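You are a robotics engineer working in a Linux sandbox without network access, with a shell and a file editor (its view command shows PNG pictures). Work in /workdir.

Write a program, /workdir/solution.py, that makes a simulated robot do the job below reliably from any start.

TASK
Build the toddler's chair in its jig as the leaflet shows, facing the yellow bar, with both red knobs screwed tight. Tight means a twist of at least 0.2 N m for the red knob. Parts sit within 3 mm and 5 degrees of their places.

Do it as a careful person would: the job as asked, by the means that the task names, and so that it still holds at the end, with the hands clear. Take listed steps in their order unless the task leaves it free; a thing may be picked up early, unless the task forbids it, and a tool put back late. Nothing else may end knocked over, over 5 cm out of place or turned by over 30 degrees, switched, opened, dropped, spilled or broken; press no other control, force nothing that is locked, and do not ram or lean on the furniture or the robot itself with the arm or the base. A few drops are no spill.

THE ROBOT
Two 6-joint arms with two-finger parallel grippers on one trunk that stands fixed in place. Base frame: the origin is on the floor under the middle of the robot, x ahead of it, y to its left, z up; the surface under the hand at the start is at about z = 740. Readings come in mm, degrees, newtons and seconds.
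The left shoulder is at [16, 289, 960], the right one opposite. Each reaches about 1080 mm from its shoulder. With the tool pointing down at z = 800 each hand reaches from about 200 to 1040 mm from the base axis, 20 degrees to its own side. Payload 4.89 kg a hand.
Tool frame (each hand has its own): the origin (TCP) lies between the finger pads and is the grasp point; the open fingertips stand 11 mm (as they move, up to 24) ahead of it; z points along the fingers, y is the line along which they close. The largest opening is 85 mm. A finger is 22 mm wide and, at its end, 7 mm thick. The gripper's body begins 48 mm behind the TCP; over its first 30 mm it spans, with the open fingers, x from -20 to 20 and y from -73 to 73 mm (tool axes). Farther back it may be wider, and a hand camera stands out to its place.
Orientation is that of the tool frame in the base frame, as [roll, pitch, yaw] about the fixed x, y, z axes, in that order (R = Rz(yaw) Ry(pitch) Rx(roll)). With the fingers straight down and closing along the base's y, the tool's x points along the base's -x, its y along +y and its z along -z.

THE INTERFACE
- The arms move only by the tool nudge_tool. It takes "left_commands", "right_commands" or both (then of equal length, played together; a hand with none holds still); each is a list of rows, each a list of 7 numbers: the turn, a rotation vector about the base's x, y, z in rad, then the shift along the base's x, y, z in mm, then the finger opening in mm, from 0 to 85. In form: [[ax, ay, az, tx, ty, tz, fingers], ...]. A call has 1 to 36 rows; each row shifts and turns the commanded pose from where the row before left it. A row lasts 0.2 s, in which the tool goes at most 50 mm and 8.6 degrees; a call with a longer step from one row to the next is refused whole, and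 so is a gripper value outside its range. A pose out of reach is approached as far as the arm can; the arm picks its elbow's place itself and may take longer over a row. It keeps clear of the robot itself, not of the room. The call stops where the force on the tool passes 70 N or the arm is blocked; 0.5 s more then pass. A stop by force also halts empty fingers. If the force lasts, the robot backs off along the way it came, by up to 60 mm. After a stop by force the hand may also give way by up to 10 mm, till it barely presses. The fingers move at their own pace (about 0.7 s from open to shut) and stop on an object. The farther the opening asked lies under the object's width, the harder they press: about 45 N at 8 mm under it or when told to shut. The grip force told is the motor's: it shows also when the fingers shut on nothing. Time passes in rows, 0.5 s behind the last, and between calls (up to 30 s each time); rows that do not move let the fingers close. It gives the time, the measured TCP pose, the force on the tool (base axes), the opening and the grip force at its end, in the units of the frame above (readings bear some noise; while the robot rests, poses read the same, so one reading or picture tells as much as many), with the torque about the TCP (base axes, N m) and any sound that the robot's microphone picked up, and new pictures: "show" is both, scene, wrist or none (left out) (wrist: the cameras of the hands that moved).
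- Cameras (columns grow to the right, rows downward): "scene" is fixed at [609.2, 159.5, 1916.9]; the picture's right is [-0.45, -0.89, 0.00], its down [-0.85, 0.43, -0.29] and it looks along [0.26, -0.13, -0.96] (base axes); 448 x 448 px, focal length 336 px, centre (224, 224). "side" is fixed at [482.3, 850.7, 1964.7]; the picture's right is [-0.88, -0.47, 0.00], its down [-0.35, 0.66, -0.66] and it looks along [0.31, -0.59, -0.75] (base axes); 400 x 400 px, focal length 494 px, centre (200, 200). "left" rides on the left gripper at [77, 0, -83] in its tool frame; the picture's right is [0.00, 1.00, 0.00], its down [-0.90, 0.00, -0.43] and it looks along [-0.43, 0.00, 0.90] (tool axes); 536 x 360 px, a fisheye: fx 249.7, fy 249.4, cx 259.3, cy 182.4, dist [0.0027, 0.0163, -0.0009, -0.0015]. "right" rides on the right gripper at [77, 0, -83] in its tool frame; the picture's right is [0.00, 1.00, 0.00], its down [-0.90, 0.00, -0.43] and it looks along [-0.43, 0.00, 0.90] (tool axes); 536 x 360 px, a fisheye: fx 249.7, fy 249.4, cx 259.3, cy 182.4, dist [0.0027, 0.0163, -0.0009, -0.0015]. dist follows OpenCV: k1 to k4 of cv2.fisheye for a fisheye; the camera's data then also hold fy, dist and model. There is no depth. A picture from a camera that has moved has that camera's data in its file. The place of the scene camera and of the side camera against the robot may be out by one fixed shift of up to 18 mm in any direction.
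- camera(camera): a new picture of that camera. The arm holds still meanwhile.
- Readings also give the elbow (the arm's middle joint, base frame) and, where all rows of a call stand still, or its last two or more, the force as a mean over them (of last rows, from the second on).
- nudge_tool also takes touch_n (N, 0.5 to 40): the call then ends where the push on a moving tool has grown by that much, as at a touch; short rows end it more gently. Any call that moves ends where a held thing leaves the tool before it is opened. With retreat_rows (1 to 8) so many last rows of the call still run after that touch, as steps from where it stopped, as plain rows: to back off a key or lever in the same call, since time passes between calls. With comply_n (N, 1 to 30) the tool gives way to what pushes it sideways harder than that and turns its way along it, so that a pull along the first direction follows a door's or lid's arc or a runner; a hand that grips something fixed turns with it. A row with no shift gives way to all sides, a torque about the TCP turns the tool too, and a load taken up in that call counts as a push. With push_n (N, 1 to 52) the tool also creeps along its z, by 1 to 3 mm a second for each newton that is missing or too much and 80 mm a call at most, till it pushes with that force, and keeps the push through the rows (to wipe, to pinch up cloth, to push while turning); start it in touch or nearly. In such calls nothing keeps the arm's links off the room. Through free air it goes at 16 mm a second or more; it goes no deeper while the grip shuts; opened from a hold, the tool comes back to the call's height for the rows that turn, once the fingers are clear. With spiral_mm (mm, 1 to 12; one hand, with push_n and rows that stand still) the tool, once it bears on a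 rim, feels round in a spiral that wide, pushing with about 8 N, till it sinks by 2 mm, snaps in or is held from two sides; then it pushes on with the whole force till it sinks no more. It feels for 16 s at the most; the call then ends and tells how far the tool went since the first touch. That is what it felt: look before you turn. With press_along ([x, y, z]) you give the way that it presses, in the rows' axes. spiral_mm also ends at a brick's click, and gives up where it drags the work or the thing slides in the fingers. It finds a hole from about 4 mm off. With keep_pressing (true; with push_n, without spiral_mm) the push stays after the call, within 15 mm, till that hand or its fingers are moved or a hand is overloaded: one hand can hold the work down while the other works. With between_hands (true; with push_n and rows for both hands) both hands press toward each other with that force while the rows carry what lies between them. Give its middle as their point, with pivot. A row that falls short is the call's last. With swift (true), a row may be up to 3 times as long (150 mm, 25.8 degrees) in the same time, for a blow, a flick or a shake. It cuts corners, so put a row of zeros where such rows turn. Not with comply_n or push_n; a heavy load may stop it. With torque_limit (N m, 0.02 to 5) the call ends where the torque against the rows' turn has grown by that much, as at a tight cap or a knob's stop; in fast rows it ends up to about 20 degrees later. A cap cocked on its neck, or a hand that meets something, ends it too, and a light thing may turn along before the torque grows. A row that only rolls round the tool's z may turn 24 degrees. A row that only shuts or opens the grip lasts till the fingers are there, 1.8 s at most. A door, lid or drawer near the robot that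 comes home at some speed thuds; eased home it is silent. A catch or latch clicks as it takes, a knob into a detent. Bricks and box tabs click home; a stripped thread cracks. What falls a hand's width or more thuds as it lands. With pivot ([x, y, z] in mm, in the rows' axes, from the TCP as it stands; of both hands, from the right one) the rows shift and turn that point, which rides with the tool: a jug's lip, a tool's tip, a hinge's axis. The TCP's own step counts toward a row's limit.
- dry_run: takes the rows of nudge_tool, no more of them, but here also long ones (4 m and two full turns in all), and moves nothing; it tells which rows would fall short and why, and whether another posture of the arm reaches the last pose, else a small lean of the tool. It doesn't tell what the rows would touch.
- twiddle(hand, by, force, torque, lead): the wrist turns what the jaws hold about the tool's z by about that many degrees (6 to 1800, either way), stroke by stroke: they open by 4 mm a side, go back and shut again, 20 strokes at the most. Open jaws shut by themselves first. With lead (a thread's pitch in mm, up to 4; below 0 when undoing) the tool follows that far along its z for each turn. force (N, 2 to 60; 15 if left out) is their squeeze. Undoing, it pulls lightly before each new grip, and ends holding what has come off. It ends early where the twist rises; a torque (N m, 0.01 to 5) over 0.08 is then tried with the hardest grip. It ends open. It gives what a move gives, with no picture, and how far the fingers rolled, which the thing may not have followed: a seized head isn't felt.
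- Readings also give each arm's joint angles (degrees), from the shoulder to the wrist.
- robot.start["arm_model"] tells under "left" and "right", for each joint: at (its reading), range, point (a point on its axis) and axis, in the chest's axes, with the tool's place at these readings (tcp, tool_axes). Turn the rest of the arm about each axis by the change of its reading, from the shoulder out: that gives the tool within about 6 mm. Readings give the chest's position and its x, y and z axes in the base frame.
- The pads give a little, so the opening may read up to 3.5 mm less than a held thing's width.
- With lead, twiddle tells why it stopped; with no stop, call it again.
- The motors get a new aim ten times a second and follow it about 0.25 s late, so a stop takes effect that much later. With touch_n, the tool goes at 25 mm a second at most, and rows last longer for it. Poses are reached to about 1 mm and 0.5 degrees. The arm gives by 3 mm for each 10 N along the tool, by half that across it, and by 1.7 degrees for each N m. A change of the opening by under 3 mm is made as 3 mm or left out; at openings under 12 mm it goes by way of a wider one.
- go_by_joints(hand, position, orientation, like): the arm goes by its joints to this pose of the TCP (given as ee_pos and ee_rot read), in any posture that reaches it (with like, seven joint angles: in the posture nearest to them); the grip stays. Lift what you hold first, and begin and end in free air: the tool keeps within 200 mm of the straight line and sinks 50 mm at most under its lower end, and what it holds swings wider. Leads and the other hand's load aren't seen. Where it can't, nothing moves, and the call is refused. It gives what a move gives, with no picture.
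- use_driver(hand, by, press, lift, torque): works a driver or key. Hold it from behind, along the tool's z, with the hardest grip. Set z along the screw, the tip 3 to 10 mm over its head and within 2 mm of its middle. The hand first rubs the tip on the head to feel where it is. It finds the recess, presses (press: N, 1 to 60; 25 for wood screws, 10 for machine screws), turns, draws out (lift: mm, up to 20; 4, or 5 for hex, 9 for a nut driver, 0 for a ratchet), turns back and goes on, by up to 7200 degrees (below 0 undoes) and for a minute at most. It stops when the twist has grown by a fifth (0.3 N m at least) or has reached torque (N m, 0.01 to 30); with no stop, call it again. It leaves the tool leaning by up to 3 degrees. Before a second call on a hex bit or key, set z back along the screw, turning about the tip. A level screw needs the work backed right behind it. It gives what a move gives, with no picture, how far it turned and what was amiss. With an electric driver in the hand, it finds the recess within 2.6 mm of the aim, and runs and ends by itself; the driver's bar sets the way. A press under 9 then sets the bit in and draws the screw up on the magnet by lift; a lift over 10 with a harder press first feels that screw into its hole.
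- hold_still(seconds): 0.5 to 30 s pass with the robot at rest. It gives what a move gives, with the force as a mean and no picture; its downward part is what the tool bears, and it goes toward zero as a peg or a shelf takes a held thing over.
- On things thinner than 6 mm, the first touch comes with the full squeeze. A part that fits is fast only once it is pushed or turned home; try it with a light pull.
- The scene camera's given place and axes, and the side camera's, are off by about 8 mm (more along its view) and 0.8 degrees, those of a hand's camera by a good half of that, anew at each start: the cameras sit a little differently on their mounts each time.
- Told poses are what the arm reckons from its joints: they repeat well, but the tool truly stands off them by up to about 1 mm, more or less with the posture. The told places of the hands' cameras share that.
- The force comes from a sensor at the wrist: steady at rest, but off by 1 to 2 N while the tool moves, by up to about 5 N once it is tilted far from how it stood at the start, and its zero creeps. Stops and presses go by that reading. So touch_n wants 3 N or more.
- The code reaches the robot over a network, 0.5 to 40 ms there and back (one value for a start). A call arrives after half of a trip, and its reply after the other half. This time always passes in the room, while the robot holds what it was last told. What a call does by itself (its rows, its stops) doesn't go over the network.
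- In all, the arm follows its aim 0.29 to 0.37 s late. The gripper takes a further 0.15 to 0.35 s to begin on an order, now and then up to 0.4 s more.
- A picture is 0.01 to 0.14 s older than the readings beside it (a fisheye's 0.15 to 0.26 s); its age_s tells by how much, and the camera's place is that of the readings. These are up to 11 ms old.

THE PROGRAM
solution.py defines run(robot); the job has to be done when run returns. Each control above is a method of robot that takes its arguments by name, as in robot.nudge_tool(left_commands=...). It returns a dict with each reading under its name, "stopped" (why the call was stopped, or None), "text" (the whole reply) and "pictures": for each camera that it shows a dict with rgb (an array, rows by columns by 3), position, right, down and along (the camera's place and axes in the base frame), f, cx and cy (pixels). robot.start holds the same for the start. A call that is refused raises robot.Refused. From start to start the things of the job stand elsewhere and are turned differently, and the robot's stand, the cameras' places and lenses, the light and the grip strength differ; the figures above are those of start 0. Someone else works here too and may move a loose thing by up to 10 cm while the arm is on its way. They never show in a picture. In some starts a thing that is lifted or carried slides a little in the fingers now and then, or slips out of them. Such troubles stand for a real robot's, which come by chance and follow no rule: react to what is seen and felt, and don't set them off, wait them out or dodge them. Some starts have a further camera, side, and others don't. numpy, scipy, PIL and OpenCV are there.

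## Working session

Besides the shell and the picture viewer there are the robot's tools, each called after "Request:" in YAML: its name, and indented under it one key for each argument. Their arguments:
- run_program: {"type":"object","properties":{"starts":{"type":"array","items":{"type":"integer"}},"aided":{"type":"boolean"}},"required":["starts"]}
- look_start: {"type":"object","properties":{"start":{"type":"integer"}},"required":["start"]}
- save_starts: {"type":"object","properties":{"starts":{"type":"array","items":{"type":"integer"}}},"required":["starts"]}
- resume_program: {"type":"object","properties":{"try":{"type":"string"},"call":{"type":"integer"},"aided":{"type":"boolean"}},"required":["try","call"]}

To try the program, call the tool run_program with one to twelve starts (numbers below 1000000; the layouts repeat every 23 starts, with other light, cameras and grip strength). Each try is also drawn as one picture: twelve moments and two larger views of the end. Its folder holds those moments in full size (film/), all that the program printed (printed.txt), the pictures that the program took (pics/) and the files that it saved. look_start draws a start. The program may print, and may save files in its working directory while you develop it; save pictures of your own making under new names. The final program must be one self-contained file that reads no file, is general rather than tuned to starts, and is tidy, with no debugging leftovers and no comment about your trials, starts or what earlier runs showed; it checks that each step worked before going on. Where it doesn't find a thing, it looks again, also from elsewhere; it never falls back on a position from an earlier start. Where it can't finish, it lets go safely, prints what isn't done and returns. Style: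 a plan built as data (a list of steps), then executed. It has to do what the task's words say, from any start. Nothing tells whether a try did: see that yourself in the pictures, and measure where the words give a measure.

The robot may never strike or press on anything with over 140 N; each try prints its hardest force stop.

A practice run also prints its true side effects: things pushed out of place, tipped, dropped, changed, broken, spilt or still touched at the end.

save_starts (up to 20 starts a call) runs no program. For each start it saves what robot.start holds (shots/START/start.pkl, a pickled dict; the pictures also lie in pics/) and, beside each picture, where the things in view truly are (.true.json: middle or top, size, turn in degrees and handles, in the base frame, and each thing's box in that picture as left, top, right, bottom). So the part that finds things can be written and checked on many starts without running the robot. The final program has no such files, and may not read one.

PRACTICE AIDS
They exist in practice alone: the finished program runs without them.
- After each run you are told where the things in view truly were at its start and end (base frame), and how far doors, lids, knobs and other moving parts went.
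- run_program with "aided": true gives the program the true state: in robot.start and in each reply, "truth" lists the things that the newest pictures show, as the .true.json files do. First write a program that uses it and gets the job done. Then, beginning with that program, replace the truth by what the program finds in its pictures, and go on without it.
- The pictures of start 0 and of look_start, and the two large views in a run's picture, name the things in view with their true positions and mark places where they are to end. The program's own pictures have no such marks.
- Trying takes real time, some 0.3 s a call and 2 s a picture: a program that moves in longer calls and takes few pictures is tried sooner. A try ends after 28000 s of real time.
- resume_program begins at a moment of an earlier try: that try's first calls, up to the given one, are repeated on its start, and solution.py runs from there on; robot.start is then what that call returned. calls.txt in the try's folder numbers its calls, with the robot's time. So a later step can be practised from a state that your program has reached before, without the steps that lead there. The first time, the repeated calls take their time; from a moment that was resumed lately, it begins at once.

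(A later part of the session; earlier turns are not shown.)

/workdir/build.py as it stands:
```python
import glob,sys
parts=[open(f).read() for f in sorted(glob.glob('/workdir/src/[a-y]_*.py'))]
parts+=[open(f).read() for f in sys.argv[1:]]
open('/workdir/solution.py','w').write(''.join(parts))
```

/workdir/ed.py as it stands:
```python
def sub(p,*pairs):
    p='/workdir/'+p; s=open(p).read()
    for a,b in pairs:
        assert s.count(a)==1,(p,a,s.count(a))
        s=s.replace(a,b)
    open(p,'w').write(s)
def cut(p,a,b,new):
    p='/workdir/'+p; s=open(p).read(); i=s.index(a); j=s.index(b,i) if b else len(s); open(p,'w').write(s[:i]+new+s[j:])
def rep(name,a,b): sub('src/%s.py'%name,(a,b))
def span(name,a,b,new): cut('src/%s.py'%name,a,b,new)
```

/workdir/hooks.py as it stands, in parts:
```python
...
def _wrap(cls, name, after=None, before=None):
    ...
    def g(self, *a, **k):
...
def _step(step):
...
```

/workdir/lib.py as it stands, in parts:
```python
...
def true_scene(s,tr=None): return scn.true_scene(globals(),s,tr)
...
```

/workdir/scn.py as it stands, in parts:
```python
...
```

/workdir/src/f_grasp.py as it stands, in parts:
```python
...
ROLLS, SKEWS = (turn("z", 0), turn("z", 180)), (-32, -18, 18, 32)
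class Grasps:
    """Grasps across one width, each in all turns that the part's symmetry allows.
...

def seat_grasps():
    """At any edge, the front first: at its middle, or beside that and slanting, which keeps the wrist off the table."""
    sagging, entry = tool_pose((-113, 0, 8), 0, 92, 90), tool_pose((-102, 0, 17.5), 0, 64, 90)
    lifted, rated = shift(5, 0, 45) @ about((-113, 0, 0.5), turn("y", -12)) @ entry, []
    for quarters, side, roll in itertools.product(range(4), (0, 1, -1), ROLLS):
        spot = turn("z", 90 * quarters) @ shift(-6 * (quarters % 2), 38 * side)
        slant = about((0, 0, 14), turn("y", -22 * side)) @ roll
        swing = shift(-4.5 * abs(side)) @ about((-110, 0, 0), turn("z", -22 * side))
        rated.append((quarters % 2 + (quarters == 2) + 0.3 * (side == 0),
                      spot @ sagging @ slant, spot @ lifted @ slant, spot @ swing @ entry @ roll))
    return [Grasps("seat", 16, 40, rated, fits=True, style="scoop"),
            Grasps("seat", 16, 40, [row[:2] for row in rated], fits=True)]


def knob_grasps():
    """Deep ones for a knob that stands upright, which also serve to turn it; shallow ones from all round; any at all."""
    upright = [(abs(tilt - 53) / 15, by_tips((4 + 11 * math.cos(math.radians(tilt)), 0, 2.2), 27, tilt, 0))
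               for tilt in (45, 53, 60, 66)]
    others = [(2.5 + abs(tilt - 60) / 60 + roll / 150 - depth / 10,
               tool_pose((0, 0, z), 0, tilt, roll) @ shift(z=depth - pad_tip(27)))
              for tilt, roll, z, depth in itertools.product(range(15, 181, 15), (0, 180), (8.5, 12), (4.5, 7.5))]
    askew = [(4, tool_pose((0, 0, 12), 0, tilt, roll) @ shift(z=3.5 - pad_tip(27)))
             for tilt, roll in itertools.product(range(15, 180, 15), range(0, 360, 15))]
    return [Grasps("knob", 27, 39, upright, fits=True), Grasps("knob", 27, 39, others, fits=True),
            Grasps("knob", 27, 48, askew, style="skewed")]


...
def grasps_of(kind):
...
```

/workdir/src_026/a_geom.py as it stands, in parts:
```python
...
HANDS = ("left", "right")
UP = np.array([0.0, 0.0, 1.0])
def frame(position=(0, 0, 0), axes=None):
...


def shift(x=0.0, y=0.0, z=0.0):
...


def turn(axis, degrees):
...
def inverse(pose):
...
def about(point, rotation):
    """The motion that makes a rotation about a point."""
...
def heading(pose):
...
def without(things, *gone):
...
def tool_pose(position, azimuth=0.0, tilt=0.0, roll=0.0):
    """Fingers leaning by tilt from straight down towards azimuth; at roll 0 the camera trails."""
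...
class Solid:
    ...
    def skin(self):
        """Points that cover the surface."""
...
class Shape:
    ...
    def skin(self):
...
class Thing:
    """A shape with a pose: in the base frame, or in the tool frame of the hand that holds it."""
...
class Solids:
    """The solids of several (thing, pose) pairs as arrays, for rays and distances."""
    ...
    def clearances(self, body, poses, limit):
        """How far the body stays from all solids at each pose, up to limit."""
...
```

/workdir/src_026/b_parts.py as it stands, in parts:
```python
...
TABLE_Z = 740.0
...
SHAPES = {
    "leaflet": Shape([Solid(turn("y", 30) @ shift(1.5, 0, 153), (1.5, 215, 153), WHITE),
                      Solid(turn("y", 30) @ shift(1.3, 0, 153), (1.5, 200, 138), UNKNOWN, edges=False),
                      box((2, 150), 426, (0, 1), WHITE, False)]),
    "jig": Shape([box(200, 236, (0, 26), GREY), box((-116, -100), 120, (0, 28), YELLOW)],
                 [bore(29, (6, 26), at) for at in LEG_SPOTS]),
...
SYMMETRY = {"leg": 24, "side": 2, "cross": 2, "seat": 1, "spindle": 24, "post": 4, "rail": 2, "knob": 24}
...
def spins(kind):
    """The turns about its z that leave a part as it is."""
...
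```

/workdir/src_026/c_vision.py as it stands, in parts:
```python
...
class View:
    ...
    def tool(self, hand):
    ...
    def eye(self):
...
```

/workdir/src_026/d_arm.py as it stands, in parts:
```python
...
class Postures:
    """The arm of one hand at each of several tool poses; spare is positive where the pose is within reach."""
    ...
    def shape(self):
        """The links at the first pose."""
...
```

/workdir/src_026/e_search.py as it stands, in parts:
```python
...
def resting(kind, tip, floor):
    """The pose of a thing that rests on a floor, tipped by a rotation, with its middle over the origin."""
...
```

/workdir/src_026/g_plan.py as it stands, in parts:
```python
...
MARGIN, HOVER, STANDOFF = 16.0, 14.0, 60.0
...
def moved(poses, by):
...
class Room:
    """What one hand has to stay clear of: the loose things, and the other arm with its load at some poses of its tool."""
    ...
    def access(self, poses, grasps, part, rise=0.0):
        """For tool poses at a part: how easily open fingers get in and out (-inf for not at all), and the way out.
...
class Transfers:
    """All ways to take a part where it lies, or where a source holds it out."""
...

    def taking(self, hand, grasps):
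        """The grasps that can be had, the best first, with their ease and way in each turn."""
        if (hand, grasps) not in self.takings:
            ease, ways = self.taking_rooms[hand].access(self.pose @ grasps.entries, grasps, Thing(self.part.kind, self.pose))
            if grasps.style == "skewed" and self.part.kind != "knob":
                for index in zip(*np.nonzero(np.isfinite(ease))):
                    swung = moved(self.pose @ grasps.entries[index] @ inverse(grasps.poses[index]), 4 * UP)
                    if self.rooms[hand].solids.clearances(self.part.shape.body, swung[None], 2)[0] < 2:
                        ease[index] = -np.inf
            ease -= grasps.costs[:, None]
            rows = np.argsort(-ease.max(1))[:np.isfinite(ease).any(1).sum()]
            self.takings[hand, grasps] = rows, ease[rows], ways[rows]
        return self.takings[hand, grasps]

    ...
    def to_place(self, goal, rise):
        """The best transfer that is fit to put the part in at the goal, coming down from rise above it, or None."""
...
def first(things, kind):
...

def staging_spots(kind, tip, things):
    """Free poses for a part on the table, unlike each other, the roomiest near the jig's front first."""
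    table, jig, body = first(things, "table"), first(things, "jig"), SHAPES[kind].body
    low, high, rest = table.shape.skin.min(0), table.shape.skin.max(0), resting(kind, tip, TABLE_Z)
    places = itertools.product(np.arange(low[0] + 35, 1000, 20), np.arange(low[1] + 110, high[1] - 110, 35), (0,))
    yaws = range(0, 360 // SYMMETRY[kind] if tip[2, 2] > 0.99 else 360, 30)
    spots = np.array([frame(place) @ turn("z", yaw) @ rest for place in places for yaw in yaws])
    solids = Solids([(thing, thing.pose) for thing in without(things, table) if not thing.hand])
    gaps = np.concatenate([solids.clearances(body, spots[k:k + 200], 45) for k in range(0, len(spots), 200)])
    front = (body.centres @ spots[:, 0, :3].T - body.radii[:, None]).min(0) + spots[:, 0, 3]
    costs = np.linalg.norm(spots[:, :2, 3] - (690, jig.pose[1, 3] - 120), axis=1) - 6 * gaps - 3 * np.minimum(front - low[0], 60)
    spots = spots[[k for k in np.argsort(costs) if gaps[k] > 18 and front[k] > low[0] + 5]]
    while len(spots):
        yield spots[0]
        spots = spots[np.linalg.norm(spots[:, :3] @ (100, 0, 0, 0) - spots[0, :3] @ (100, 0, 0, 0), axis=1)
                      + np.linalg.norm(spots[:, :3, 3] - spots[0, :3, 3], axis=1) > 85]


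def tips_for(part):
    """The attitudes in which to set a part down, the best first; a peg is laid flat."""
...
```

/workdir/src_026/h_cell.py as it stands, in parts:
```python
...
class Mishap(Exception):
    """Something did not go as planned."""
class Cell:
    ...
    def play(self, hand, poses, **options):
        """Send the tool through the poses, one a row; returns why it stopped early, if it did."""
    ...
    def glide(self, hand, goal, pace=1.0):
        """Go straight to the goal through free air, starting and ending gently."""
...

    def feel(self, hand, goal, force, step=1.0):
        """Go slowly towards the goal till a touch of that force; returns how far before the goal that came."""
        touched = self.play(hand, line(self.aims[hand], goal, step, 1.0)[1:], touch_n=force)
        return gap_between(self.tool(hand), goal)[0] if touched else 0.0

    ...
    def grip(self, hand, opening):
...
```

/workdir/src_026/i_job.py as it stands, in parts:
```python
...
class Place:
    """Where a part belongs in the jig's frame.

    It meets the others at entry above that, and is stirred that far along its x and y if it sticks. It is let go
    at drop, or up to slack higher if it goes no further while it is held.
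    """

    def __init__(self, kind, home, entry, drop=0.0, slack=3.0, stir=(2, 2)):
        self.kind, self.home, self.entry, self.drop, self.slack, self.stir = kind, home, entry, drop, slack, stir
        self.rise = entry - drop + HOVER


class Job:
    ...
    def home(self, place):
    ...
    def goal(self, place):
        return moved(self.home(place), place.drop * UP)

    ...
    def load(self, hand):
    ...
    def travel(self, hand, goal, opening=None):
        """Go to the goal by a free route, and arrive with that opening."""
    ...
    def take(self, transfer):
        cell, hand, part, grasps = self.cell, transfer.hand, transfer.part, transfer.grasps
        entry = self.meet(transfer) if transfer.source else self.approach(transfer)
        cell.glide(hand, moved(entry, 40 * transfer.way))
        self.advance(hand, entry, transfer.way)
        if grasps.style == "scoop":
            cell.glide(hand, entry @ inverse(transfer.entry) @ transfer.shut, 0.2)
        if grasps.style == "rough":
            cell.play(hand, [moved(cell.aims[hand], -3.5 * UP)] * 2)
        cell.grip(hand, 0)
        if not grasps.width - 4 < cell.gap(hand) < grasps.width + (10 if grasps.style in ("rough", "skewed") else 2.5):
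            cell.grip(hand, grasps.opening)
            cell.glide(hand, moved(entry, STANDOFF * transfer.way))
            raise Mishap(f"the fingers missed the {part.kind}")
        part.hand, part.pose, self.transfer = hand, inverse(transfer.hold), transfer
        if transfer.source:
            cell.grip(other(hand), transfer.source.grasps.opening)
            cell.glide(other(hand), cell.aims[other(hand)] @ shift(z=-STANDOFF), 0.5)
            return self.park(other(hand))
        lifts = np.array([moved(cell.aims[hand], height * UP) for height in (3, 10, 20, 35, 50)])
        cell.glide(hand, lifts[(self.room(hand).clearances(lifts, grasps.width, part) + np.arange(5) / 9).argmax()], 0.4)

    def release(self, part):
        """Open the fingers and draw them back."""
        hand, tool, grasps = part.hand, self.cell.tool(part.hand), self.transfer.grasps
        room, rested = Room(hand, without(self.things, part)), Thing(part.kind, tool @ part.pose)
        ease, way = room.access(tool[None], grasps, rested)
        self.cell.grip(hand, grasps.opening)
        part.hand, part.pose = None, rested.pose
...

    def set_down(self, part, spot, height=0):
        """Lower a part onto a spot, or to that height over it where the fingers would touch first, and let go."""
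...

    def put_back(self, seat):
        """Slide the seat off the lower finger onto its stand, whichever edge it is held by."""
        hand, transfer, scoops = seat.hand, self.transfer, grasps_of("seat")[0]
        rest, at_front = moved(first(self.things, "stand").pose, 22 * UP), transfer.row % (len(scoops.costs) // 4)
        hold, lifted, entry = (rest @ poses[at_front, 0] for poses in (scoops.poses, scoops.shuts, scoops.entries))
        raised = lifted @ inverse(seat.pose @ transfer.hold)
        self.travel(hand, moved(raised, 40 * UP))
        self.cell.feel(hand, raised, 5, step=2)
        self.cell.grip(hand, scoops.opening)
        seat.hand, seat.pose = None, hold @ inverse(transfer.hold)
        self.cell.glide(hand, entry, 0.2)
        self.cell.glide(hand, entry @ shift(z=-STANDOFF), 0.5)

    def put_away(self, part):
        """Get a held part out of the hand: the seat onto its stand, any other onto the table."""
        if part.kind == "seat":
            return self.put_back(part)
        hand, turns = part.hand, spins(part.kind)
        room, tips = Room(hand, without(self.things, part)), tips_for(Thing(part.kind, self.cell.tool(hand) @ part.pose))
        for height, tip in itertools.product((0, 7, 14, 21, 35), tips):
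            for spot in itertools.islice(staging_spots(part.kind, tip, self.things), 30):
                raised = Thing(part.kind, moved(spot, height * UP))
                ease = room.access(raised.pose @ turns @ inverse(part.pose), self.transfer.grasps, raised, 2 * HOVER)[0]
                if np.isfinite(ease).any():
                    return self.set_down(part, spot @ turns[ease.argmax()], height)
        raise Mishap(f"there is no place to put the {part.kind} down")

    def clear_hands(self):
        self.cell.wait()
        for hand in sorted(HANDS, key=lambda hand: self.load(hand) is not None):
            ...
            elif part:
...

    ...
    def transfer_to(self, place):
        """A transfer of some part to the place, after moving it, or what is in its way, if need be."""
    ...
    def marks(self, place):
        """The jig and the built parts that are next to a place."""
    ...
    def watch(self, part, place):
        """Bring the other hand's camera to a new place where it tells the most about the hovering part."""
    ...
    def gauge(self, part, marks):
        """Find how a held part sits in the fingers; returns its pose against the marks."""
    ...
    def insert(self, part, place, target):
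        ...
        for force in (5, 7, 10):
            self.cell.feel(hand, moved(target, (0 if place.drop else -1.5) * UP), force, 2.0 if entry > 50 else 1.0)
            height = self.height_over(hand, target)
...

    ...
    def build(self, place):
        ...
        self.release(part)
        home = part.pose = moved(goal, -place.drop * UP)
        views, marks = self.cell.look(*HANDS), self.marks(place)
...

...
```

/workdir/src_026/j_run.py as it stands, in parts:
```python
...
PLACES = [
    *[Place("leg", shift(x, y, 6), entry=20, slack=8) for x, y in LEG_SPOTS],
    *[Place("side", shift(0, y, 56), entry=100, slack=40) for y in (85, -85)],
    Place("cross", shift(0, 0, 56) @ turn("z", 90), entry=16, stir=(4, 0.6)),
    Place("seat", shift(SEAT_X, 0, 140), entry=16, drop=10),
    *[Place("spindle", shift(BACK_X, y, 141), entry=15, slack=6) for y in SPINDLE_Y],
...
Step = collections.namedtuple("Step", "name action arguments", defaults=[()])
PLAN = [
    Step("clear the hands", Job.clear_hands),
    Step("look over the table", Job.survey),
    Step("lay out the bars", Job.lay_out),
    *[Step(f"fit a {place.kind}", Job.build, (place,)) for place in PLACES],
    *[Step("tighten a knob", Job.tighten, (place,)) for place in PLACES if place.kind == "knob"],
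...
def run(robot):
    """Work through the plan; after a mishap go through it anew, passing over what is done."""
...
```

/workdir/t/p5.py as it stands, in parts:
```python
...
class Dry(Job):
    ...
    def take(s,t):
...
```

```bash
cd /workdir && sed -n 1,99p src/a_geom.py && sed -n 200,290p src/a_geom.py
```

```text
import collections
import contextlib
import copy
import functools
import itertools
import math

import cv2
import numpy as np
from scipy.ndimage import map_coordinates
from scipy.sparse.csgraph import dijkstra
from scipy.spatial.transform import Rotation

# ---------------------------------------------------------------------------
# Poses (4 x 4 matrices, millimetres and degrees)
# ---------------------------------------------------------------------------

HANDS = ("left", "right")
UP = np.array([0.0, 0.0, 1.0])


def frame(position=(0, 0, 0), axes=None):
    pose = np.eye(4)
    pose[:3, 3] = position
    if axes is not None:
        pose[:3, :3] = axes
    return pose


def shift(x=0.0, y=0.0, z=0.0):
    return frame((x, y, z))


def turn(axis, degrees):
    i, j = {"x": (1, 2), "y": (2, 0), "z": (0, 1)}[axis]
    c, s = math.cos(math.radians(degrees)), math.sin(math.radians(degrees))
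    pose = np.eye(4)
    pose[i, i], pose[i, j], pose[j, i], pose[j, j] = c, -s, s, c
    return pose


def inverse(pose):
    return frame(-pose[:3, :3].T @ pose[:3, 3], pose[:3, :3].T)


def apply(pose, points):
    return np.asarray(points, float) @ pose[:3, :3].T + pose[:3, 3]


def twist(steps):
    """The poses of steps, each a shift (mm) and a rotation vector (rad)."""
    poses = np.tile(np.eye(4), steps.shape[:-1] + (1, 1))
    poses[..., :3, :3], poses[..., :3, 3] = Rotation.from_rotvec(steps[..., 3:]).as_matrix(), steps[..., :3]
    return poses


def rotation_between(start, end):
    return Rotation.from_matrix(end[:3, :3] @ start[:3, :3].T).as_rotvec()


def gap_between(a, b):
    """Distance and angle between two poses."""
    return np.linalg.norm(a[:3, 3] - b[:3, 3]), math.degrees(np.linalg.norm(rotation_between(a, b)))


def between(start, end, shares):
    """Poses at these shares of the straight way from start to end."""
    shares = np.reshape(shares, (-1, 1))
    poses = np.tile(start, (len(shares), 1, 1))
    poses[:, :3, :3] = Rotation.from_rotvec(shares * rotation_between(start, end)).as_matrix() @ start[:3, :3]
    poses[:, :3, 3] += shares * (end[:3, 3] - start[:3, 3])
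    return poses


def line(start, end, step=8.0, swing=3.0):
    """Poses on the straight way from start to end, at most step mm and swing degrees apart."""
    distance, angle = gap_between(start, end)
    return between(start, end, np.linspace(0, 1, 1 + max(1, math.ceil(max(distance / step, angle / swing)))))


def about(point, rotation):
    """The motion that makes a rotation about a point."""
    return frame(point) @ rotation @ frame(-np.asarray(point, float))


def heading(pose):
    return math.degrees(math.atan2(pose[1, 0], pose[0, 0]))


def lean(pose):
    return math.degrees(math.acos(min(1.0, max(-1.0, pose[2, 2]))))


def other(hand):
    return HANDS[1 - HANDS.index(hand)]


def without(things, *gone):
    return [thing for thing in things if thing not in gone]

    def body(self):
        return Body(self.skin)

    def axis(self):
        """The direction in which it is longest."""
        return np.eye(3)[np.ptp(self.skin, axis=0).argmax()]

    def core(self):
        """Some points spread evenly through the inside."""
        points = np.random.default_rng(0).uniform(self.skin.min(0), self.skin.max(0), (2000, 3))
        return points[Solids([(Thing(None, None, self), np.eye(4))]).distances(points).min(0) < 0][:300]

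    def edge_samples(self, eye, spacing):
        samples = [solid.edge_samples(eye, spacing) for solid in self.solids + self.holes if solid.edges]
        return tuple(np.vstack(column) for column in zip(*samples))


class Thing:
    """A shape with a pose: in the base frame, or in the tool frame of the hand that holds it."""

    def __init__(self, kind, pose, shape=None, hand=None):
        self.kind, self.pose, self.shape, self.hand = kind, pose, shape or SHAPES[kind], hand


class Solids:
    """The solids of several (thing, pose) pairs as arrays, for rays and distances."""

    def __init__(self, posed, holes=False):
        rows = [(index, pose @ s.pose, s) for index, (thing, pose) in enumerate(posed)
                for s in (thing.shape.holes if holes else thing.shape.solids)]
        poses = np.array([r[1] for r in rows]).reshape(-1, 4, 4)
        self.owner = np.array([r[0] for r in rows], int)
        self.axes, self.centre = poses[:, :3, :3], poses[:, :3, 3]
        self.half = np.array([r[2].half for r in rows]).reshape(-1, 3)
        self.is_round = np.array([r[2].is_round for r in rows], bool)
        self.material = np.array([r[2].material for r in rows], int)

    def distances(self, points, which=slice(None)):
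        """Signed distances, as chosen solids by points; each solid may have points of its own."""
        local = np.abs((points - self.centre[which][:, None]) @ self.axes[which])
        is_round = self.is_round[which]
        local[is_round, :, 0] = np.hypot(local[is_round, :, 0], local[is_round, :, 1])
        local[is_round, :, 1] = -1e3
        over = local - self.half[which][:, None]
        outside = np.maximum(over, 0)
        return np.sqrt(np.einsum("spk,spk->sp", outside, outside)) + np.minimum(over.max(2), 0)

    def clearances(self, body, poses, limit):
        """How far the body stays from all solids at each pose, up to limit."""
        result = np.full(len(poses), float(limit))
        axes, places = poses[:, :3, :3].transpose(0, 2, 1), poses[:, None, :3, 3]
        solid, pose = np.nonzero(self.distances((body.middle @ axes) + places[:, 0]) < body.radius + limit)
        pair, bunch = np.nonzero(self.distances(body.centres @ axes[pose] + places[pose], solid) < body.radii + limit)
        solid, pose = solid[pair], pose[pair]
        np.minimum.at(result, pose, self.distances(body.points[bunch] @ axes[pose] + places[pose], solid).min(1))
        return result

    def cast(self, eye, rays):
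        """For each ray: distance of the first hit, its solid (-1 for none) and how far the face looks up."""
        best, index, facing = np.full(len(rays), np.inf), np.full(len(rays), -1), np.zeros(len(rays))
        towards = self.centre - eye
        ahead = rays @ towards.T
        size = np.einsum("sk,sk->s", self.half, self.half)
        near = np.einsum("sk,sk->s", towards, towards) - np.maximum(ahead, 0) ** 2 < size
        for s in np.flatnonzero(near.any(0)):
            which = np.flatnonzero(near[:, s])
            origin, d = -towards[s] @ self.axes[s], rays[which] @ self.axes[s]
            d[np.abs(d) < 1e-9] = 1e-9
            t0, t1 = (-self.half[s] - origin) / d, (self.half[s] - origin) / d
            enter, leave = np.minimum(t0, t1), np.maximum(t0, t1)
            if self.is_round[s]:
                a, b = d[:, 0] ** 2 + d[:, 1] ** 2, d[:, :2] @ origin[:2]
                disc = b * b - a * (origin[:2] @ origin[:2] - self.half[s, 0] ** 2)
                root = np.sqrt(np.maximum(disc, 0))
                enter[:, :2] = np.where(disc > 0, (-b - root) / a, np.inf)[:, None]
                leave[:, :2] = ((-b + root) / a)[:, None]
            face, t = enter.argmax(1), enter.max(1)
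            hit = (t < leave.min(1)) & (t > 0) & (t < best[which])
            up = -np.sign(d[np.arange(len(d)), face]) * self.axes[s][2, face]
            if self.is_round[s]:
                side = (origin[:2] + np.where(hit, t, 0)[:, None] * d[:, :2]) @ self.axes[s][2, :2] / self.half[s, 0]
                up = np.where(face < 2, side, up)
            which = which[hit]
            best[which], index[which], facing[which] = t[hit], s, up[hit]
        return best, index, facing
```

```bash
cd /workdir && ./py - <<'E'
from ed import *
span('f_grasp','def seat_grasps','def knob_grasps','''def seat_grasps():
    """At any edge, the front first: at its middle, or beside that and slanting."""
    deep, entry = tool_pose((-93, 0, 8), 0, 90.7, 90), tool_pose((-102, 0, 17.5), 0, 64, 90)
    lifted, rated = shift(5, 0, 45) @ about((-113, 0, 0.5), turn("y", -12)) @ entry, []
    for quarters, side, roll in itertools.product(range(4), (0, 1, -1), ROLLS):
        spot = turn("z", 90 * quarters) @ shift(-6 * (quarters % 2), 38 * side)
        slant = about((0, 0, 14), turn("y", -22 * side)) @ roll
        swing = shift(-4.5 * abs(side)) @ about((-110, 0, 0), turn("z", -22 * side))
        rated.append((quarters % 2 + (quarters == 2) + abs(side),
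                      spot @ deep @ slant, spot @ lifted @ slant, spot @ swing @ entry @ roll))
    return [Grasps("seat", 16, 40, rated, fits=True, style="scoop"),
            Grasps("seat", 16, 40, [row[:2] for row in rated], fits=True)]


def standing_up(hold):
    """For a deep hold on the seat: the hold at its rim that a scoop gives, and its poses as it tips up on its far edge."""
    edge = turn("z", 90 * round(math.degrees(math.atan2(hold[1, 2], hold[0, 2])) / 90))
    tips = np.array([shift(-30, 0, angle / 12) @ about((113, 0, 0), turn("y", angle)) for angle in range(15, 73, 3)])
    return edge @ shift(-20) @ inverse(edge) @ hold, edge @ tips @ inverse(edge)


''')
span('g_plan','''            if grasps.style == "skewed" and self.part.kind''','''            ease -= grasps.costs''','''            for index in zip(*np.nonzero(np.isfinite(ease))):
                if not self.has_room(hand, grasps, index):
                    ease[index] = -np.inf
''')
rep('g_plan','''    def taking(self, hand, grasps):''','''    def has_room(self, hand, grasps, index):
        """Whether there is room for what a grasp does with the part: a skewed one swings it, a scoop stands it up."""
        room, hold = self.rooms[hand], grasps.poses[index]
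        if grasps.style == "scoop":
            rim, tips = standing_up(hold)
            return room.clearances(self.pose @ tips @ rim, grasps.opening, spare=3).min() > 3
        if grasps.style == "skewed" and self.part.kind != "knob":
            swung = moved(self.pose @ grasps.entries[index] @ inverse(hold), 4 * UP)
            return room.solids.clearances(self.part.shape.body, swung[None], 2)[0] >= 2
        return True

    def taking(self, hand, grasps):''')
span('g_plan','def staging_spots','    solids = Solids([(thing, thing.pose) for thing in without(things, table)','''def staging_spots(kind, tip, things):
    """Free poses for a part on the table, unlike each other, the roomiest near the jig's front first.

    The seat has to stand out over the table's front edge, or it could not be taken again.
    """
    table, jig, body = first(things, "table"), first(things, "jig"), SHAPES[kind].body
    low, high, rest = table.shape.skin.min(0), table.shape.skin.max(0), resting(kind, tip, TABLE_Z)
    depths = (low[0] + 48,) if kind == "seat" else np.arange(low[0] + 35, 1000, 20)
    places = itertools.product(depths, np.arange(low[1] + 110, high[1] - 110, 35), (0,))
    yaws = range(0, 360 // SYMMETRY[kind] if tip[2, 2] > 0.99 else 360, 30)
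    spots = np.array([frame(place) @ turn("z", yaw) @ rest for place in places for yaw in yaws])
''')
rep('g_plan','if gaps[k] > 18 and front[k] > low[0] + 5]]','if gaps[k] > 18 and (front[k] > low[0] + 5 or kind == "seat")]]')
rep('i_job','''    It meets the others at entry above that, and is stirred that far along its x and y if it sticks. It is let go
    at drop, or up to slack higher if it goes no further while it is held.
    """

    def __init__(self, kind, home, entry, drop=0.0, slack=3.0, stir=(2, 2)):
        self.kind, self.home, self.entry, self.drop, self.slack, self.stir = kind, home, entry, drop, slack, stir
        self.rise = entry - drop + HOVER
''','''    It meets the others at entry above that, and is stirred that far along its x and y if it sticks. It is let go
    at the pose early in its own frame, or up to slack higher if it goes no further while it is held.
    """

    def __init__(self, kind, home, entry, early=shift(), slack=3.0, stir=(2, 2)):
        self.kind, self.home, self.entry, self.early, self.slack, self.stir = kind, home, entry, early, slack, stir
        self.rise = entry - early[2, 3] + HOVER
''')
rep('i_job','return moved(self.home(place), place.drop * UP)','return self.home(place) @ place.early')
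rep('i_job','(0 if place.drop else -1.5) * UP','(0 if place.early[2, 3] else -1.5) * UP')
rep('i_job','home = part.pose = moved(goal, -place.drop * UP)','home = part.pose = goal @ inverse(place.early)')
rep('j_run','entry=16, drop=10)','entry=16, early=shift(z=9) @ turn("y", 1.5))')
rep('i_job','''        part.hand, part.pose, self.transfer = hand, inverse(transfer.hold), transfer
''','''        part.hand, part.pose, self.transfer = hand, inverse(transfer.hold), transfer
        if grasps.style == "scoop":
            self.deepen(part, entry @ inverse(transfer.entry), transfer.hold)
''')
rep('i_job','''    def release(self, part):''','''    def deepen(self, seat, rest, hold):
        """Stand the scooped seat on its far edge and take a deeper hold: by its rim alone it is too heavy to carry."""
        cell, hand, (rim, tips) = self.cell, seat.hand, standing_up(hold)
        seat.pose = inverse(rim)
        cell.glide(hand, rest @ tips[0] @ rim, 0.4)
        cell.play(hand, rest @ tips[[*range(len(tips)), -1]] @ rim)
        cell.feel(hand, moved(cell.aims[hand], -35 * UP), 3.5, step=1.5)
        cell.grip(hand, 26)
        cell.glide(hand, cell.tool(hand) @ seat.pose @ hold, 0.2)
        cell.grip(hand, 0)
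        seat.pose = inverse(hold)

    def release(self, part):''')
span('i_job','    def put_back','    def clear_hands','''    def put_away(self, part):
        """Get a held part out of the hand and onto the table."""
        hand, turns = part.hand, spins(part.kind)
        room, tips = Room(hand, without(self.things, part)), tips_for(Thing(part.kind, self.cell.tool(hand) @ part.pose))
        for height, tip in itertools.product((0, 7, 14, 21, 35), tips):
            for spot in itertools.islice(staging_spots(part.kind, tip, self.things), 100 if part.kind == "seat" else 30):
                raised = Thing(part.kind, moved(spot, height * UP))
                ease = room.access(raised.pose @ turns @ inverse(part.pose), self.transfer.grasps, raised, 2 * HOVER)[0]
                if np.isfinite(ease).any():
                    return self.set_down(part, spot @ turns[ease.argmax()], height)
        raise Mishap(f"there is no place to put the {part.kind} down")

''')
E
grep -n 'drop' src/*.py; cat > t/q4.py <<'E'
from lib import *
for s in (14,1,20,2,6):
    T=true_scene(s); jig=first(T,'jig'); tb=first(T,'table'); seat=first(T,'seat'); print(s,jig.pose[:2,3])
    built=[Thing(p.kind,jig.pose@p.home) for p in PLACES[:7]]
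    goal=jig.pose@PLACES[7].home@PLACES[7].early; g=grasps_of('seat')[0]
    fixed=[t for t in T if t.kind in('jig','rack','stand','table','leaflet')]
    for h in HANDS:
        P=goal@g.poses[:6:2,0]; A=Postures(h,P); R=Room(h,fixed+built)
        print(' ',h,'spare',A.spare.round(),'arm',A.clearances(Solids([(tb,tb.pose)]),30).round(1))
        for row in (0,2,4):
            out=[]
            for k,spot in enumerate(staging_spots('seat',np.eye(4),fixed+built)):
                if np.isfinite(R.access((spot@g.poses[row]),g,Thing('seat',spot),28)[0]).any(): out.append((k,int(spot[1,3]),round(heading(spot))))
            print('    row',row,k,out)
    tr=Transfers(seat,fixed+built).to_place(goal,PLACES[7].rise); print('  ',tr and (tr.hand,tr.row,tr.score))
E
./py t/q4.py
```

```text
14 [800. -50.]
  left spare [ 71.  70. -48.] arm [5.8 5.9 5.6]
    row 0 39 [(6, -300, -30), (12, -405, -30)]
    row 2 39 [(0, -335, 0)]
    row 4 39 [(11, -370, -60)]
  right spare [ 73. -23.  48.] arm [ 7.3  5.6 16.6]
    row 0 39 [(24, 435, 30)]
    row 2 39 []
    row 4 39 []
   ('left', np.int64(0), np.float64(5.757154396345494))
1 [800.   0.]
  left spare [ 87.  58. -36.] arm [5.8 9.2 5.6]
    row 0 41 [(4, -300, -30)]
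    row 2 41 [(3, -265, 0), (9, -370, 0)]
    row 4 41 [(19, -335, -60)]
  right spare [ 87. -36.  58.] arm [5.8 5.6 9.2]
    row 0 41 []
    row 2 41 [(40, 470, 60)]
    row 4 41 []
   ('left', np.int64(0), np.float64(5.895699649494244))
20 [800.  50.]
  left spare [ 73.  48. -23.] arm [ 7.3 16.6  5.6]
    row 0 39 [(6, -195, -30), (12, -300, -30)]
    row 2 39 [(1, -230, 0), (9, -335, 0)]
    row 4 39 [(6, -195, -30), (11, -265, -60), (27, -475, -60)]
  right spare [ 71. -48.  70.] arm [5.8 5.6 5.9]
    row 0 39 []
    row 2 39 []
    row 4 39 []
   ('left', np.int64(0), np.float64(6.088911844470199))
2 [800. 100.]
  left spare [61. 39. -8.] arm [11.7 27.9  5.6]
    row 0 37 [(17, -265, -30)]
    row 2 37 [(2, -195, 0), (12, -300, 0), (19, -405, 0)]
    row 4 37 [(4, -160, -30), (29, -440, -60)]
  right spare [ 57. -58.  83.] arm [5.8 5.6 5.6]
    row 0 37 []
    row 2 37 []
    row 4 37 []
   ('left', np.int64(0), np.float64(6.312887728213947))
6 [800. 150.]
  left spare [49. 32.  8.] arm [19.6 30.   5.6]
    row 0 35 [(30, -440, -30)]
    row 2 35 [(8, -230, 0), (16, -335, 0)]
    row 4 35 [(7, -160, -30), (28, -405, -60)]
  right spare [ 44. -68.  97.] arm [5.8 5.6 5.6]
    row 0 35 []
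    row 2 35 []
    row 4 35 []
   ('left', np.int64(0), np.float64(6.399591292609607))
```

```bash
cd /workdir && ./py - <<'E'
from ed import *
span('g_plan','def staging_spots','    yaws = range(0, 360 //','''def staging_spots(kind, tip, things):
    """Free poses for a part on the table, unlike each other, the roomiest near the jig's front first."""
    table, jig, body = first(things, "table"), first(things, "jig"), SHAPES[kind].body
    low, high, rest = table.shape.skin.min(0), table.shape.skin.max(0), resting(kind, tip, TABLE_Z)
    places = itertools.product(np.arange(low[0] + 35, 1000, 20), np.arange(low[1] + 110, high[1] - 110, 35), (0,))
''')
rep('g_plan','if gaps[k] > 18 and (front[k] > low[0] + 5 or kind == "seat")]]','if gaps[k] > 18 and front[k] > low[0] + 5]]')
rep('i_job','100 if part.kind == "seat" else 30','30')
span('i_job','    def deepen','    def release','''    def regrip(self, seat, hold):
        """Stand the hanging seat on its lower edge, and take it at another hold."""
        cell, hand = self.cell, seat.hand
        cell.feel(hand, moved(cell.aims[hand], -35 * UP), 3.5, step=1.5)
        cell.grip(hand, 26)
        cell.glide(hand, cell.tool(hand) @ seat.pose @ hold, 0.2)
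        cell.grip(hand, 0)
        seat.pose = inverse(hold)

''')
rep('i_job','''            self.deepen(part, entry @ inverse(transfer.entry), transfer.hold)
''','''            rim, tips = standing_up(transfer.hold)
            part.pose = inverse(rim)
            cell.follow(hand, entry @ inverse(transfer.entry) @ tips @ rim)
            self.regrip(part, transfer.hold)
''')
rep('i_job','''    def put_away(self, part):
        """Get a held part out of the hand and onto the table."""
''','''    def put_back(self, seat):
        """Undo a scoop on the seat's stand, with the edge at which it is held to the front."""
        cell, hand, scoops, index = self.cell, seat.hand, grasps_of("seat")[0], (self.transfer.row, 0)
        rim, tips = standing_up(scoops.poses[index])
        rest = moved(first(self.things, "stand").pose, 22 * UP) @ inverse(held_edge(rim))
        self.travel(hand, moved(rest @ tips[-1] @ inverse(seat.pose), 10 * UP))
        self.regrip(seat, rim)
        cell.follow(hand, rest @ tips[::-1] @ rim)
        cell.glide(hand, rest @ scoops.shuts[index], 0.4)
        cell.grip(hand, scoops.opening)
        seat.hand, seat.pose = None, rest
        cell.glide(hand, rest @ scoops.entries[index], 0.2)
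        cell.glide(hand, cell.aims[hand] @ shift(z=-STANDOFF), 0.5)

    def put_away(self, part):
        """Get a held part out of the hand: the seat onto its stand, any other onto the table."""
        if part.kind == "seat":
            return self.put_back(part)
''')
span('f_grasp','def standing_up','def knob_grasps','''def held_edge(hold):
    """The quarter turn from the seat's front to the edge at which it is held."""
    return turn("z", 90 * round(math.degrees(math.atan2(hold[1, 2], hold[0, 2])) / 90))


def standing_up(hold):
    """The hold at the rim that a scoop gives for a deep one, and the seat's poses as it tips up on its far edge.

    By its rim alone the seat is too heavy to be carried level; standing, it can be taken deeper.
    """
    edge = held_edge(hold)
    tips = np.array([shift(-30, 0, angle / 12) @ about((113, 0, 0), turn("y", angle)) for angle in range(15, 73, 3)])
    return edge @ shift(-20) @ inverse(edge) @ hold, edge @ tips @ inverse(edge)


''')
rep('h_cell','''    def feel(self''','''    def follow(self, hand, poses):
        """Go slowly to the first of the poses, and on through the others."""
        self.glide(hand, poses[0], 0.4)
        stopped = self.play(hand, [*poses[1:], poses[-1]])
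        if stopped:
            raise Mishap(stopped)

    def feel(self''')
E
cat > resume.py <<'E'


# ---- resume from a logged state ----
_STATE = pickle.loads(__import__("base64").b64decode("@@"))
def _restore(self, r, robot):
    st = _STATE
    self.things = [Thing(k, p, None if sol is None else Shape([Solid(a, b, c, False, False) for a, b, c in sol]), h) for k, p, h, sol in st["things"]]
    self.built = {PLACES[i]: self.things[j] for i, j in st["built"].items()}
    for h, (p, c) in st["cams"].items(): self.cell.cameras[h].pose = p; self.cell.cameras[h].table_colour = c
    self.surveys = 1; _N[0] = st["call"]
_wrap(Job, "__init__", _restore)
E
cat > mkres.py <<'E'
# mkres.py run_dir call [extra...]: build a program that resumes with the state logged at that look
import sys,glob,pickle,base64,subprocess
d,call=sys.argv[1],int(sys.argv[2])
f=[f for f in sorted(glob.glob(f'runs/{d}/look*.pkl')) if int(f[-8:-4])<=call][-1]
st=pickle.load(open(f,'rb')); st={k:st[k] for k in('things','built','cams')}; st['call']=call
open('/workdir/v/res.py','w').write(open('resume.py').read().replace('@@',base64.b64encode(pickle.dumps(st,2)).decode()))
subprocess.run(['python','build.py','hooks.py','v/res.py',*sys.argv[3:]]); print(f,len(st['built']))
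E
cat > x1.py <<'E'

_only = [s for s in PLAN if s.name == "fit a seat"]
def _there_and_back(job):
    t = job.transfer_to(PLACES[7]); job.take(t); job.travel(t.hand, moved(t.goal @ inverse(t.part.pose), PLACES[7].rise * UP))
    job.watch(t.part, PLACES[7]); job.gauge(t.part, job.marks(PLACES[7])); job.clear_hands()
PLAN[:] = PLAN[:2] + [_step(Step("there and back", _there_and_back))] + PLAN[1:2] + _only
ATTEMPTS = 2
E
grep -n "STEP fit a seat" -B3 runs/026_start32/log.txt | head -5 | cut -c1-150; sed -n 222,226p runs/026_start32/calls.txt | cut -c1-150; python mkres.py 026_start32 224 x1.py; ./py t/p5.py 14
```

```text
294-    #222 580s l 7  [798.4   0.2 881.7] rpy[-179.    -0.2  -90.1] dev [-0.1  0.  -0.1] [ 0.03 -0.27 -0.12] F [-0.3, -0.2, -0.4] T [0.01, -0.05, -0.
295-    look0224 ('left', 'right')
296-  is_at True 0.88/274 [-0.2 -0.2 -0.2] rpy[ 0.3  0.1 -0.1]
297:STEP fit a seat call 224 real 1032 cpu 157 cams ['[-1.1 -3.3  0.5] rpy[ 0.5 -0.  -0.2]', '[ 2.4 -3.4  8.7] rpy[-0.2  0.1 -0.2]']
--
222 580.3 s nudge_tool
223 580.4 s camera
224 580.4 s camera
225 587.5 s nudge_tool
226 589.6 s nudge_tool
runs/026_start32/look0224.pkl 6
14 [cross(1039,-21,-158)>r(626,-55,-90)] [rail(975,259,-88)>l(666,-300,-90)] r r r r si:r5.1(24) [post(916,-284,0)>r(778,-313,157)] [side(1021,-192,92)>r~(606,-510,90)] si:r5.1(-24) cr:r6.3(0) se:l5.8(-93) r r r r r ra:r3.7(19) r r 70s
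```

Request:
resume_program:
  try: "026_start32"
  call: 222
  aided: true

```text
start 32: the program ran to its end; ended at 854 s after 118 calls; force stops 0; side effects: none; picture: runs/027_start32/film.png
truly, at the start (base frame, mm): turned chair leg middle [844.0, -168.0, 823.0], turned -90.0 degrees; turned chair leg middle [844.0, -234.0, 823.0], turned -90.0 degrees; turned chair leg middle [844.0, -300.0, 823.0], turned -90.0 degrees; turned chair leg middle [844.0, -366.0, 823.0], turned -90.0 degrees; bored side stretcher middle [703.0, -534.0, 748.0], turned 9.0 degrees; bored side stretcher middle [736.0, -275.0, 748.0], turned -102.0 degrees; notched cross stretcher middle [975.0, 58.0, 748.0], turned 70.0 degrees; bored chair seat middle [790.0, 290.0, 770.0], turned -90.0 degrees; square back post middle [916.0, -168.0, 852.0], turned -90.0 degrees; square back post middle [916.0, -234.0, 852.0], turned -90.0 degrees; round back spindle middle [916.0, -305.0, 837.0], turned -90.0 degrees; round back spindle middle [916.0, -367.0, 837.0], turned -90.0 degrees; round back spindle middle [916.0, -429.0, 837.0], turned -90.0 degrees; thick top rail middle [966.0, 307.0, 757.0], turned -85.0 degrees; red knob middle [843.0, -433.0, 774.0], turned -95.0 degrees; red knob middle [784.0, -432.0, 774.0], turned -90.0 degrees
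truly, at the end (base frame, mm): turned chair leg middle [870.0, 85.0, 821.0], turned -90.0 degrees; turned chair leg middle [730.0, -85.0, 821.0], turned -108.0 degrees; turned chair leg middle [730.0, 85.0, 821.0], turned -90.0 degrees; turned chair leg middle [870.0, -85.0, 821.0], turned -90.0 degrees; bored side stretcher middle [800.0, 85.0, 804.0], turned 0.0 degrees; bored side stretcher middle [800.0, -85.0, 804.0], turned -180.0 degrees; notched cross stretcher middle [800.0, 0.0, 804.0], turned 90.0 degrees; bored chair seat middle [810.0, 0.0, 888.0], turned -90.0 degrees; square back post middle [916.0, -168.0, 852.0], turned -90.0 degrees; square back post middle [916.0, -234.0, 852.0], turned -90.0 degrees; round back spindle middle [916.0, -305.0, 837.0], turned -90.0 degrees; round back spindle middle [916.0, -367.0, 837.0], turned -90.0 degrees; round back spindle middle [916.0, -429.0, 837.0], turned -90.0 degrees; thick top rail middle [966.0, 307.0, 757.0], turned -85.0 degrees; red knob middle [843.0, -433.0, 774.0], turned -95.0 degrees; red knob middle [784.0, -432.0, 774.0], turned -90.0 degrees
The chair is built.
```

```bash
cd /workdir && awk '/STEP there/{f=1} f' runs/027_start32/log.txt | grep -v 'confirm\|look0\|find \|g 8[45]' | sed -E "s/cams.*//; s/ +/ /g; s/dev .* F/F/;s/ T \[.*\] g/ g/" | cut -c1-150
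```

```text
STEP there and back call 251 real 329 cpu 3 
 take seat left scoop score 5.9 [788.9 290.1 762. ] rpy[ 0. 0. -0.1] way [-0.9 0. 0.44] goal [808.5 -0.4 889. ] rpy[ 0. 1.5 -0.1]
 #252 638s l 1 [ 560.1 480. 1120.5] rpy[179.9 10. 179.7] F [0.0, 0.8, -0.8] g 40.4 
 #253 640s l 8 [649.8 479.2 999.9] rpy[179.9 10. 179.7] F [-0.2, 1.1, -0.2] g 40.4 
 #254 646s l 22 [596.7 290.9 824.1] rpy[116.1 -0.1 89.8] F [1.1, 1.6, -1.3] g 40.4 
 sight seat 0.76 [ 1.7 -0.4 0. ] true [790.0, 290.0, 770.0] tilt 0 err [ 1. -0. 0.] lean 0
 #256 649s l 11 {'touch_n': 7} [635.8 289.5 804.8] rpy[116.1 -0.1 89.8] F [0.2, 2.5, -1.5] g 40.4 
 sight seat 0.82 [-1. -0.2 0. ] true [790.0, 290.0, 770.0] tilt 0 err [-0. -1. 0.] lean 0
 #258 650s l 3 [652.8 289.4 796.5] rpy[116.1 -0.1 89.8] F [1.4, 2.0, -1.8] g 40.4 
 #259 653s l 10 {'touch_n': 7} [687.6 289. 778.7] rpy[116.1 -0.1 90.3] F [1.1, 2.0, -1.5] g 40.4 
 #260 656s l 14 [688.7 289.5 825.5] rpy[104. -0. 90.3] F [1.7, 1.9, -4.5] g 40.8 
 #261 659s l 1 [689. 289.6 825.4] rpy[104.5 0. 90.3] F [1.6, 1.6, -2.4] g 16.4 
 #262 660s l 5 [655.6 289.1 830.1] rpy[104.8 0.1 89.7] F [2.1, 1.6, -5.8] g 16.0 
 #263 665s l 20 [810.6 289.7 985.9] rpy[160.3 -0.1 89.9] F [-0.5, 1.8, -6.1] g 16.0 
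 #264 669s l 24 {'touch_n': 3.5} [811.2 289.7 966.7] rpy[160.4 0. 89.9] F [1.2, 1.0, -5.7] g 16.0 stopped in row 15 (left hand): the force on the tool
 #265 670s l 1 [810.4 290. 966.4] rpy[160.8 -0.1 89.9] F [-0.9, 1.8, -1.0] g 26.0 
 #266 672s l 6 [815.8 289.8 946.9] rpy[160.8 -0.1 89.9] F [0.0, 0.3, -1.0] g 26.0 
 #267 674s l 1 [816.3 289.8 947.6] rpy[160.6 -0.5 89.8] F [0.4, 1.2, 2.1] g 16.0 
 #268 676s l 7 [816.4 290.2 995.9] rpy[161. -0.4 89.9] F [-0.2, 1.0, -6.4] g 16.0 
 #269 682s l 25 [ 650.1 290.5 1001.1] rpy[91. 0.1 90. ] F [1.7, 1.9, -6.8] g 16.0 
 #270 687s l 20 [715.3 -0.5 919.8] rpy[90.9 -0.1 89.7] F [2.3, 1.5, -6.8] g 16.0 
 watching
 gauge seat 0.92 vs home [13.9 0.7 28.9] rpy[ 0.2 2.2 -0.7] hold [ 0.9 -9.2 107.4] rpy[ 14.5 -88.7 -104.4]
 put_away seat
 #276 706s l 20 [650.5 289.3 999.8] rpy[90.9 -0.1 89.7] F [1.9, 1.0, -7.0] g 16.0 
 #277 712s l 24 [810.6 288.8 990.7] rpy[160.4 -0.2 90.3] F [0.0, 1.5, -6.9] g 16.0 
 #278 717s l 24 {'touch_n': 3.5} [810.8 288.5 954.6] rpy[160. -0.4 90.2] F [1.8, 1.3, -5.1] g 16.0 
 #279 719s l 1 [810.7 288.6 954.2] rpy[160.7 -0.1 90.2] F [-1.1, 2.1, -0.8] g 26.0 
 #280 720s l 3 [809.7 289.9 957.3] rpy[161.3 0.2 89.7] F [-0.5, 1.4, -1.6] g 26.0 
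 #281 722s l 1 [809.9 289.8 957.6] rpy[161.1 0.1 89.5] F [0.0, 1.3, -1.2] g 16.4 
 #282 723s l 5 [810.1 290.4 985.7] rpy[161.3 -0.2 90.1] F [0.1, 1.5, -6.2] g 16.0 
 #283 728s l 20 [656.7 290.5 829.9] rpy[104.7 0. 89.8] F [1.8, 2.0, -4.9] g 16.0 
 #284 730s l 5 [688.9 290.1 826.4] rpy[104.3 -0.1 89.8] F [1.3, 1.5, -6.3] g 16.4 
 #285 731s l 1 [689.4 290.2 826.8] rpy[104.1 0. 89.9] F [1.6, 1.6, -3.9] g 40.8 
 #286 734s l 14 [686.6 290.1 779.8] rpy[115.6 0.1 89.9] F [1.2, 1.6, -1.2] g 40.4 
 #287 736s l 6 [632.9 289.8 805.7] rpy[115.6 0.1 89.9] F [1.6, 2.1, -2.1] g 40.4 
 #288 741s l 22 [ 559.8 480.5 1119.6] rpy[180. 10.2 179.9] F [-0.4, 1.0, -0.7] g 40.4 
STEP look over the table call 289 real 413 cpu 7 
STEP fit a seat call 311 real 438 cpu 10 
 take seat left scoop score 5.9 [800.8 290.7 762. ] rpy[ 0. 0. -0.2] way [-0.9 0. 0.44] goal [808.5 -0.4 889. ] rpy[ 0. 1.5 -0.1]
 #312 784s l 1 [ 560.1 480.1 1120.1] rpy[ 179.8 10. -179.9] F [0.6, 1.2, -0.9] g 39.6 
 #313 786s l 7 [ 650.2 479.9 1000.3] rpy[ 179.8 10. -179.9] F [-0.4, 0.9, -0.8] g 39.6 
 #314 791s l 22 [591. 292.1 832.5] rpy[116. 0.1 89.8] F [0.9, 2.6, -1.5] g 39.6 
 sight seat 0.74 [ 1.4 -0.7 -0. ] true [802.0, 290.0, 770.0] tilt 0 err [ 0. -0. -0.] lean 0
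 #316 796s l 16 {'touch_n': 7} [646.7 290.4 805.1] rpy[115.9 -0.3 89.8] F [0.6, 1.8, -1.8] g 39.6 
 sight seat 0.79 [0.6 0.4 0. ] true [802.0, 290.0, 770.0] tilt 0 err [ 1. 0. -0.] lean 0
 #318 797s l 3 [665.2 290.8 796.6] rpy[115.9 -0.3 89.8] F [0.5, 2.3, -1.7] g 39.6 
 #319 800s l 10 {'touch_n': 7} [701.6 290.5 779. ] rpy[116.1 0.1 89.8] F [0.9, 2.6, -1.7] g 39.6 
 #320 803s l 14 [701.9 290.5 825.7] rpy[104.1 0.1 89.8] F [1.2, 2.5, -4.9] g 40.4 
 #321 806s l 1 [702.7 290.6 826. ] rpy[104.8 0.1 89.8] F [1.8, 1.9, -3.2] g 16.8 
 #322 807s l 5 [670.2 291.1 830.5] rpy[104.8 0.1 89.9] F [1.7, 1.5, -6.6] g 16.4 
 #323 812s l 20 [823.5 290.9 986.3] rpy[160.5 -0.1 89.6] F [0.2, 1.6, -5.7] g 16.0 
 #324 817s l 24 {'touch_n': 3.5} [822.8 290.7 956.1] rpy[160.6 0. 89.6] F [-0.2, 1.8, -5.0] g 16.0 stopped in row 22 (left hand): the force on the too
 #325 819s l 1 [822.9 290.7 955.6] rpy[160.8 0. 89.6] F [-0.7, 1.6, -1.1] g 26.0 
 #326 821s l 6 [829.8 290.8 935.7] rpy[160.9 0. 89.6] F [-0.2, 1.9, -1.2] g 26.0 
 #327 822s l 1 [829.6 290.8 935.8] rpy[160.9 0. 89.6] F [-1.1, 1.1, -0.8] g 16.0 
 #328 824s l 7 [829.9 291.1 985.2] rpy[161.1 0. 89.6] F [0.0, 1.4, -6.8] g 16.0 
 #329 831s l 25 [649.9 291.3 999.8] rpy[91. -0.1 90. ] F [1.0, 1.8, -7.3] g 16.0 
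 #330 835s l 20 [715.4 -0.5 920.5] rpy[90.6 0.1 89.9] F [1.4, 2.0, -7.9] g 16.0 
 watching
 gauge seat 0.92 vs home [ 0.6 -0.7 31.4] rpy[0. 1.4 0.1] hold [-0.6 -8.2 94.3] rpy[-11.9 -89.1 -78. ]
 #334 844s l 3 [715.6 -0.4 919.4] rpy[90.6 0.1 89.9] F [1.1, 1.0, -7.5] g 16.0 
 #335 846s l 3 [714.3 1.4 910.2] rpy[90.6 0.1 89.9] F [1.0, 1.1, -7.7] g 16.0 
 #336 849s l 13 {'touch_n': 5} [714.7 -0.4 899. ] rpy[90.5 0.1 89.9] F [2.7, 1.8, -7.5] g 16.0 
 gauge seat 0.95 vs home [ 0.3 -0.6 9.7] rpy[-0. 1.3 0.1] hold [-0.6 -8.4 94.2] rpy[ -7.4 -89.2 -82.5]
 insert True
 #339 852s l 1 [714.7 -0.4 899.2] rpy[90.5 0.1 89.9] F [1.4, 2.2, -2.4] g 40.0 
 #340 854s l 6 [653.9 -0.9 899.4] rpy[90.5 0.1 89.9] F [1.8, 2.1, -2.4] g 40.0 
 is_at True 0.97/437 [ 0.3 -0.4 0.3] rpy[0.1 0.2 0.2]
```

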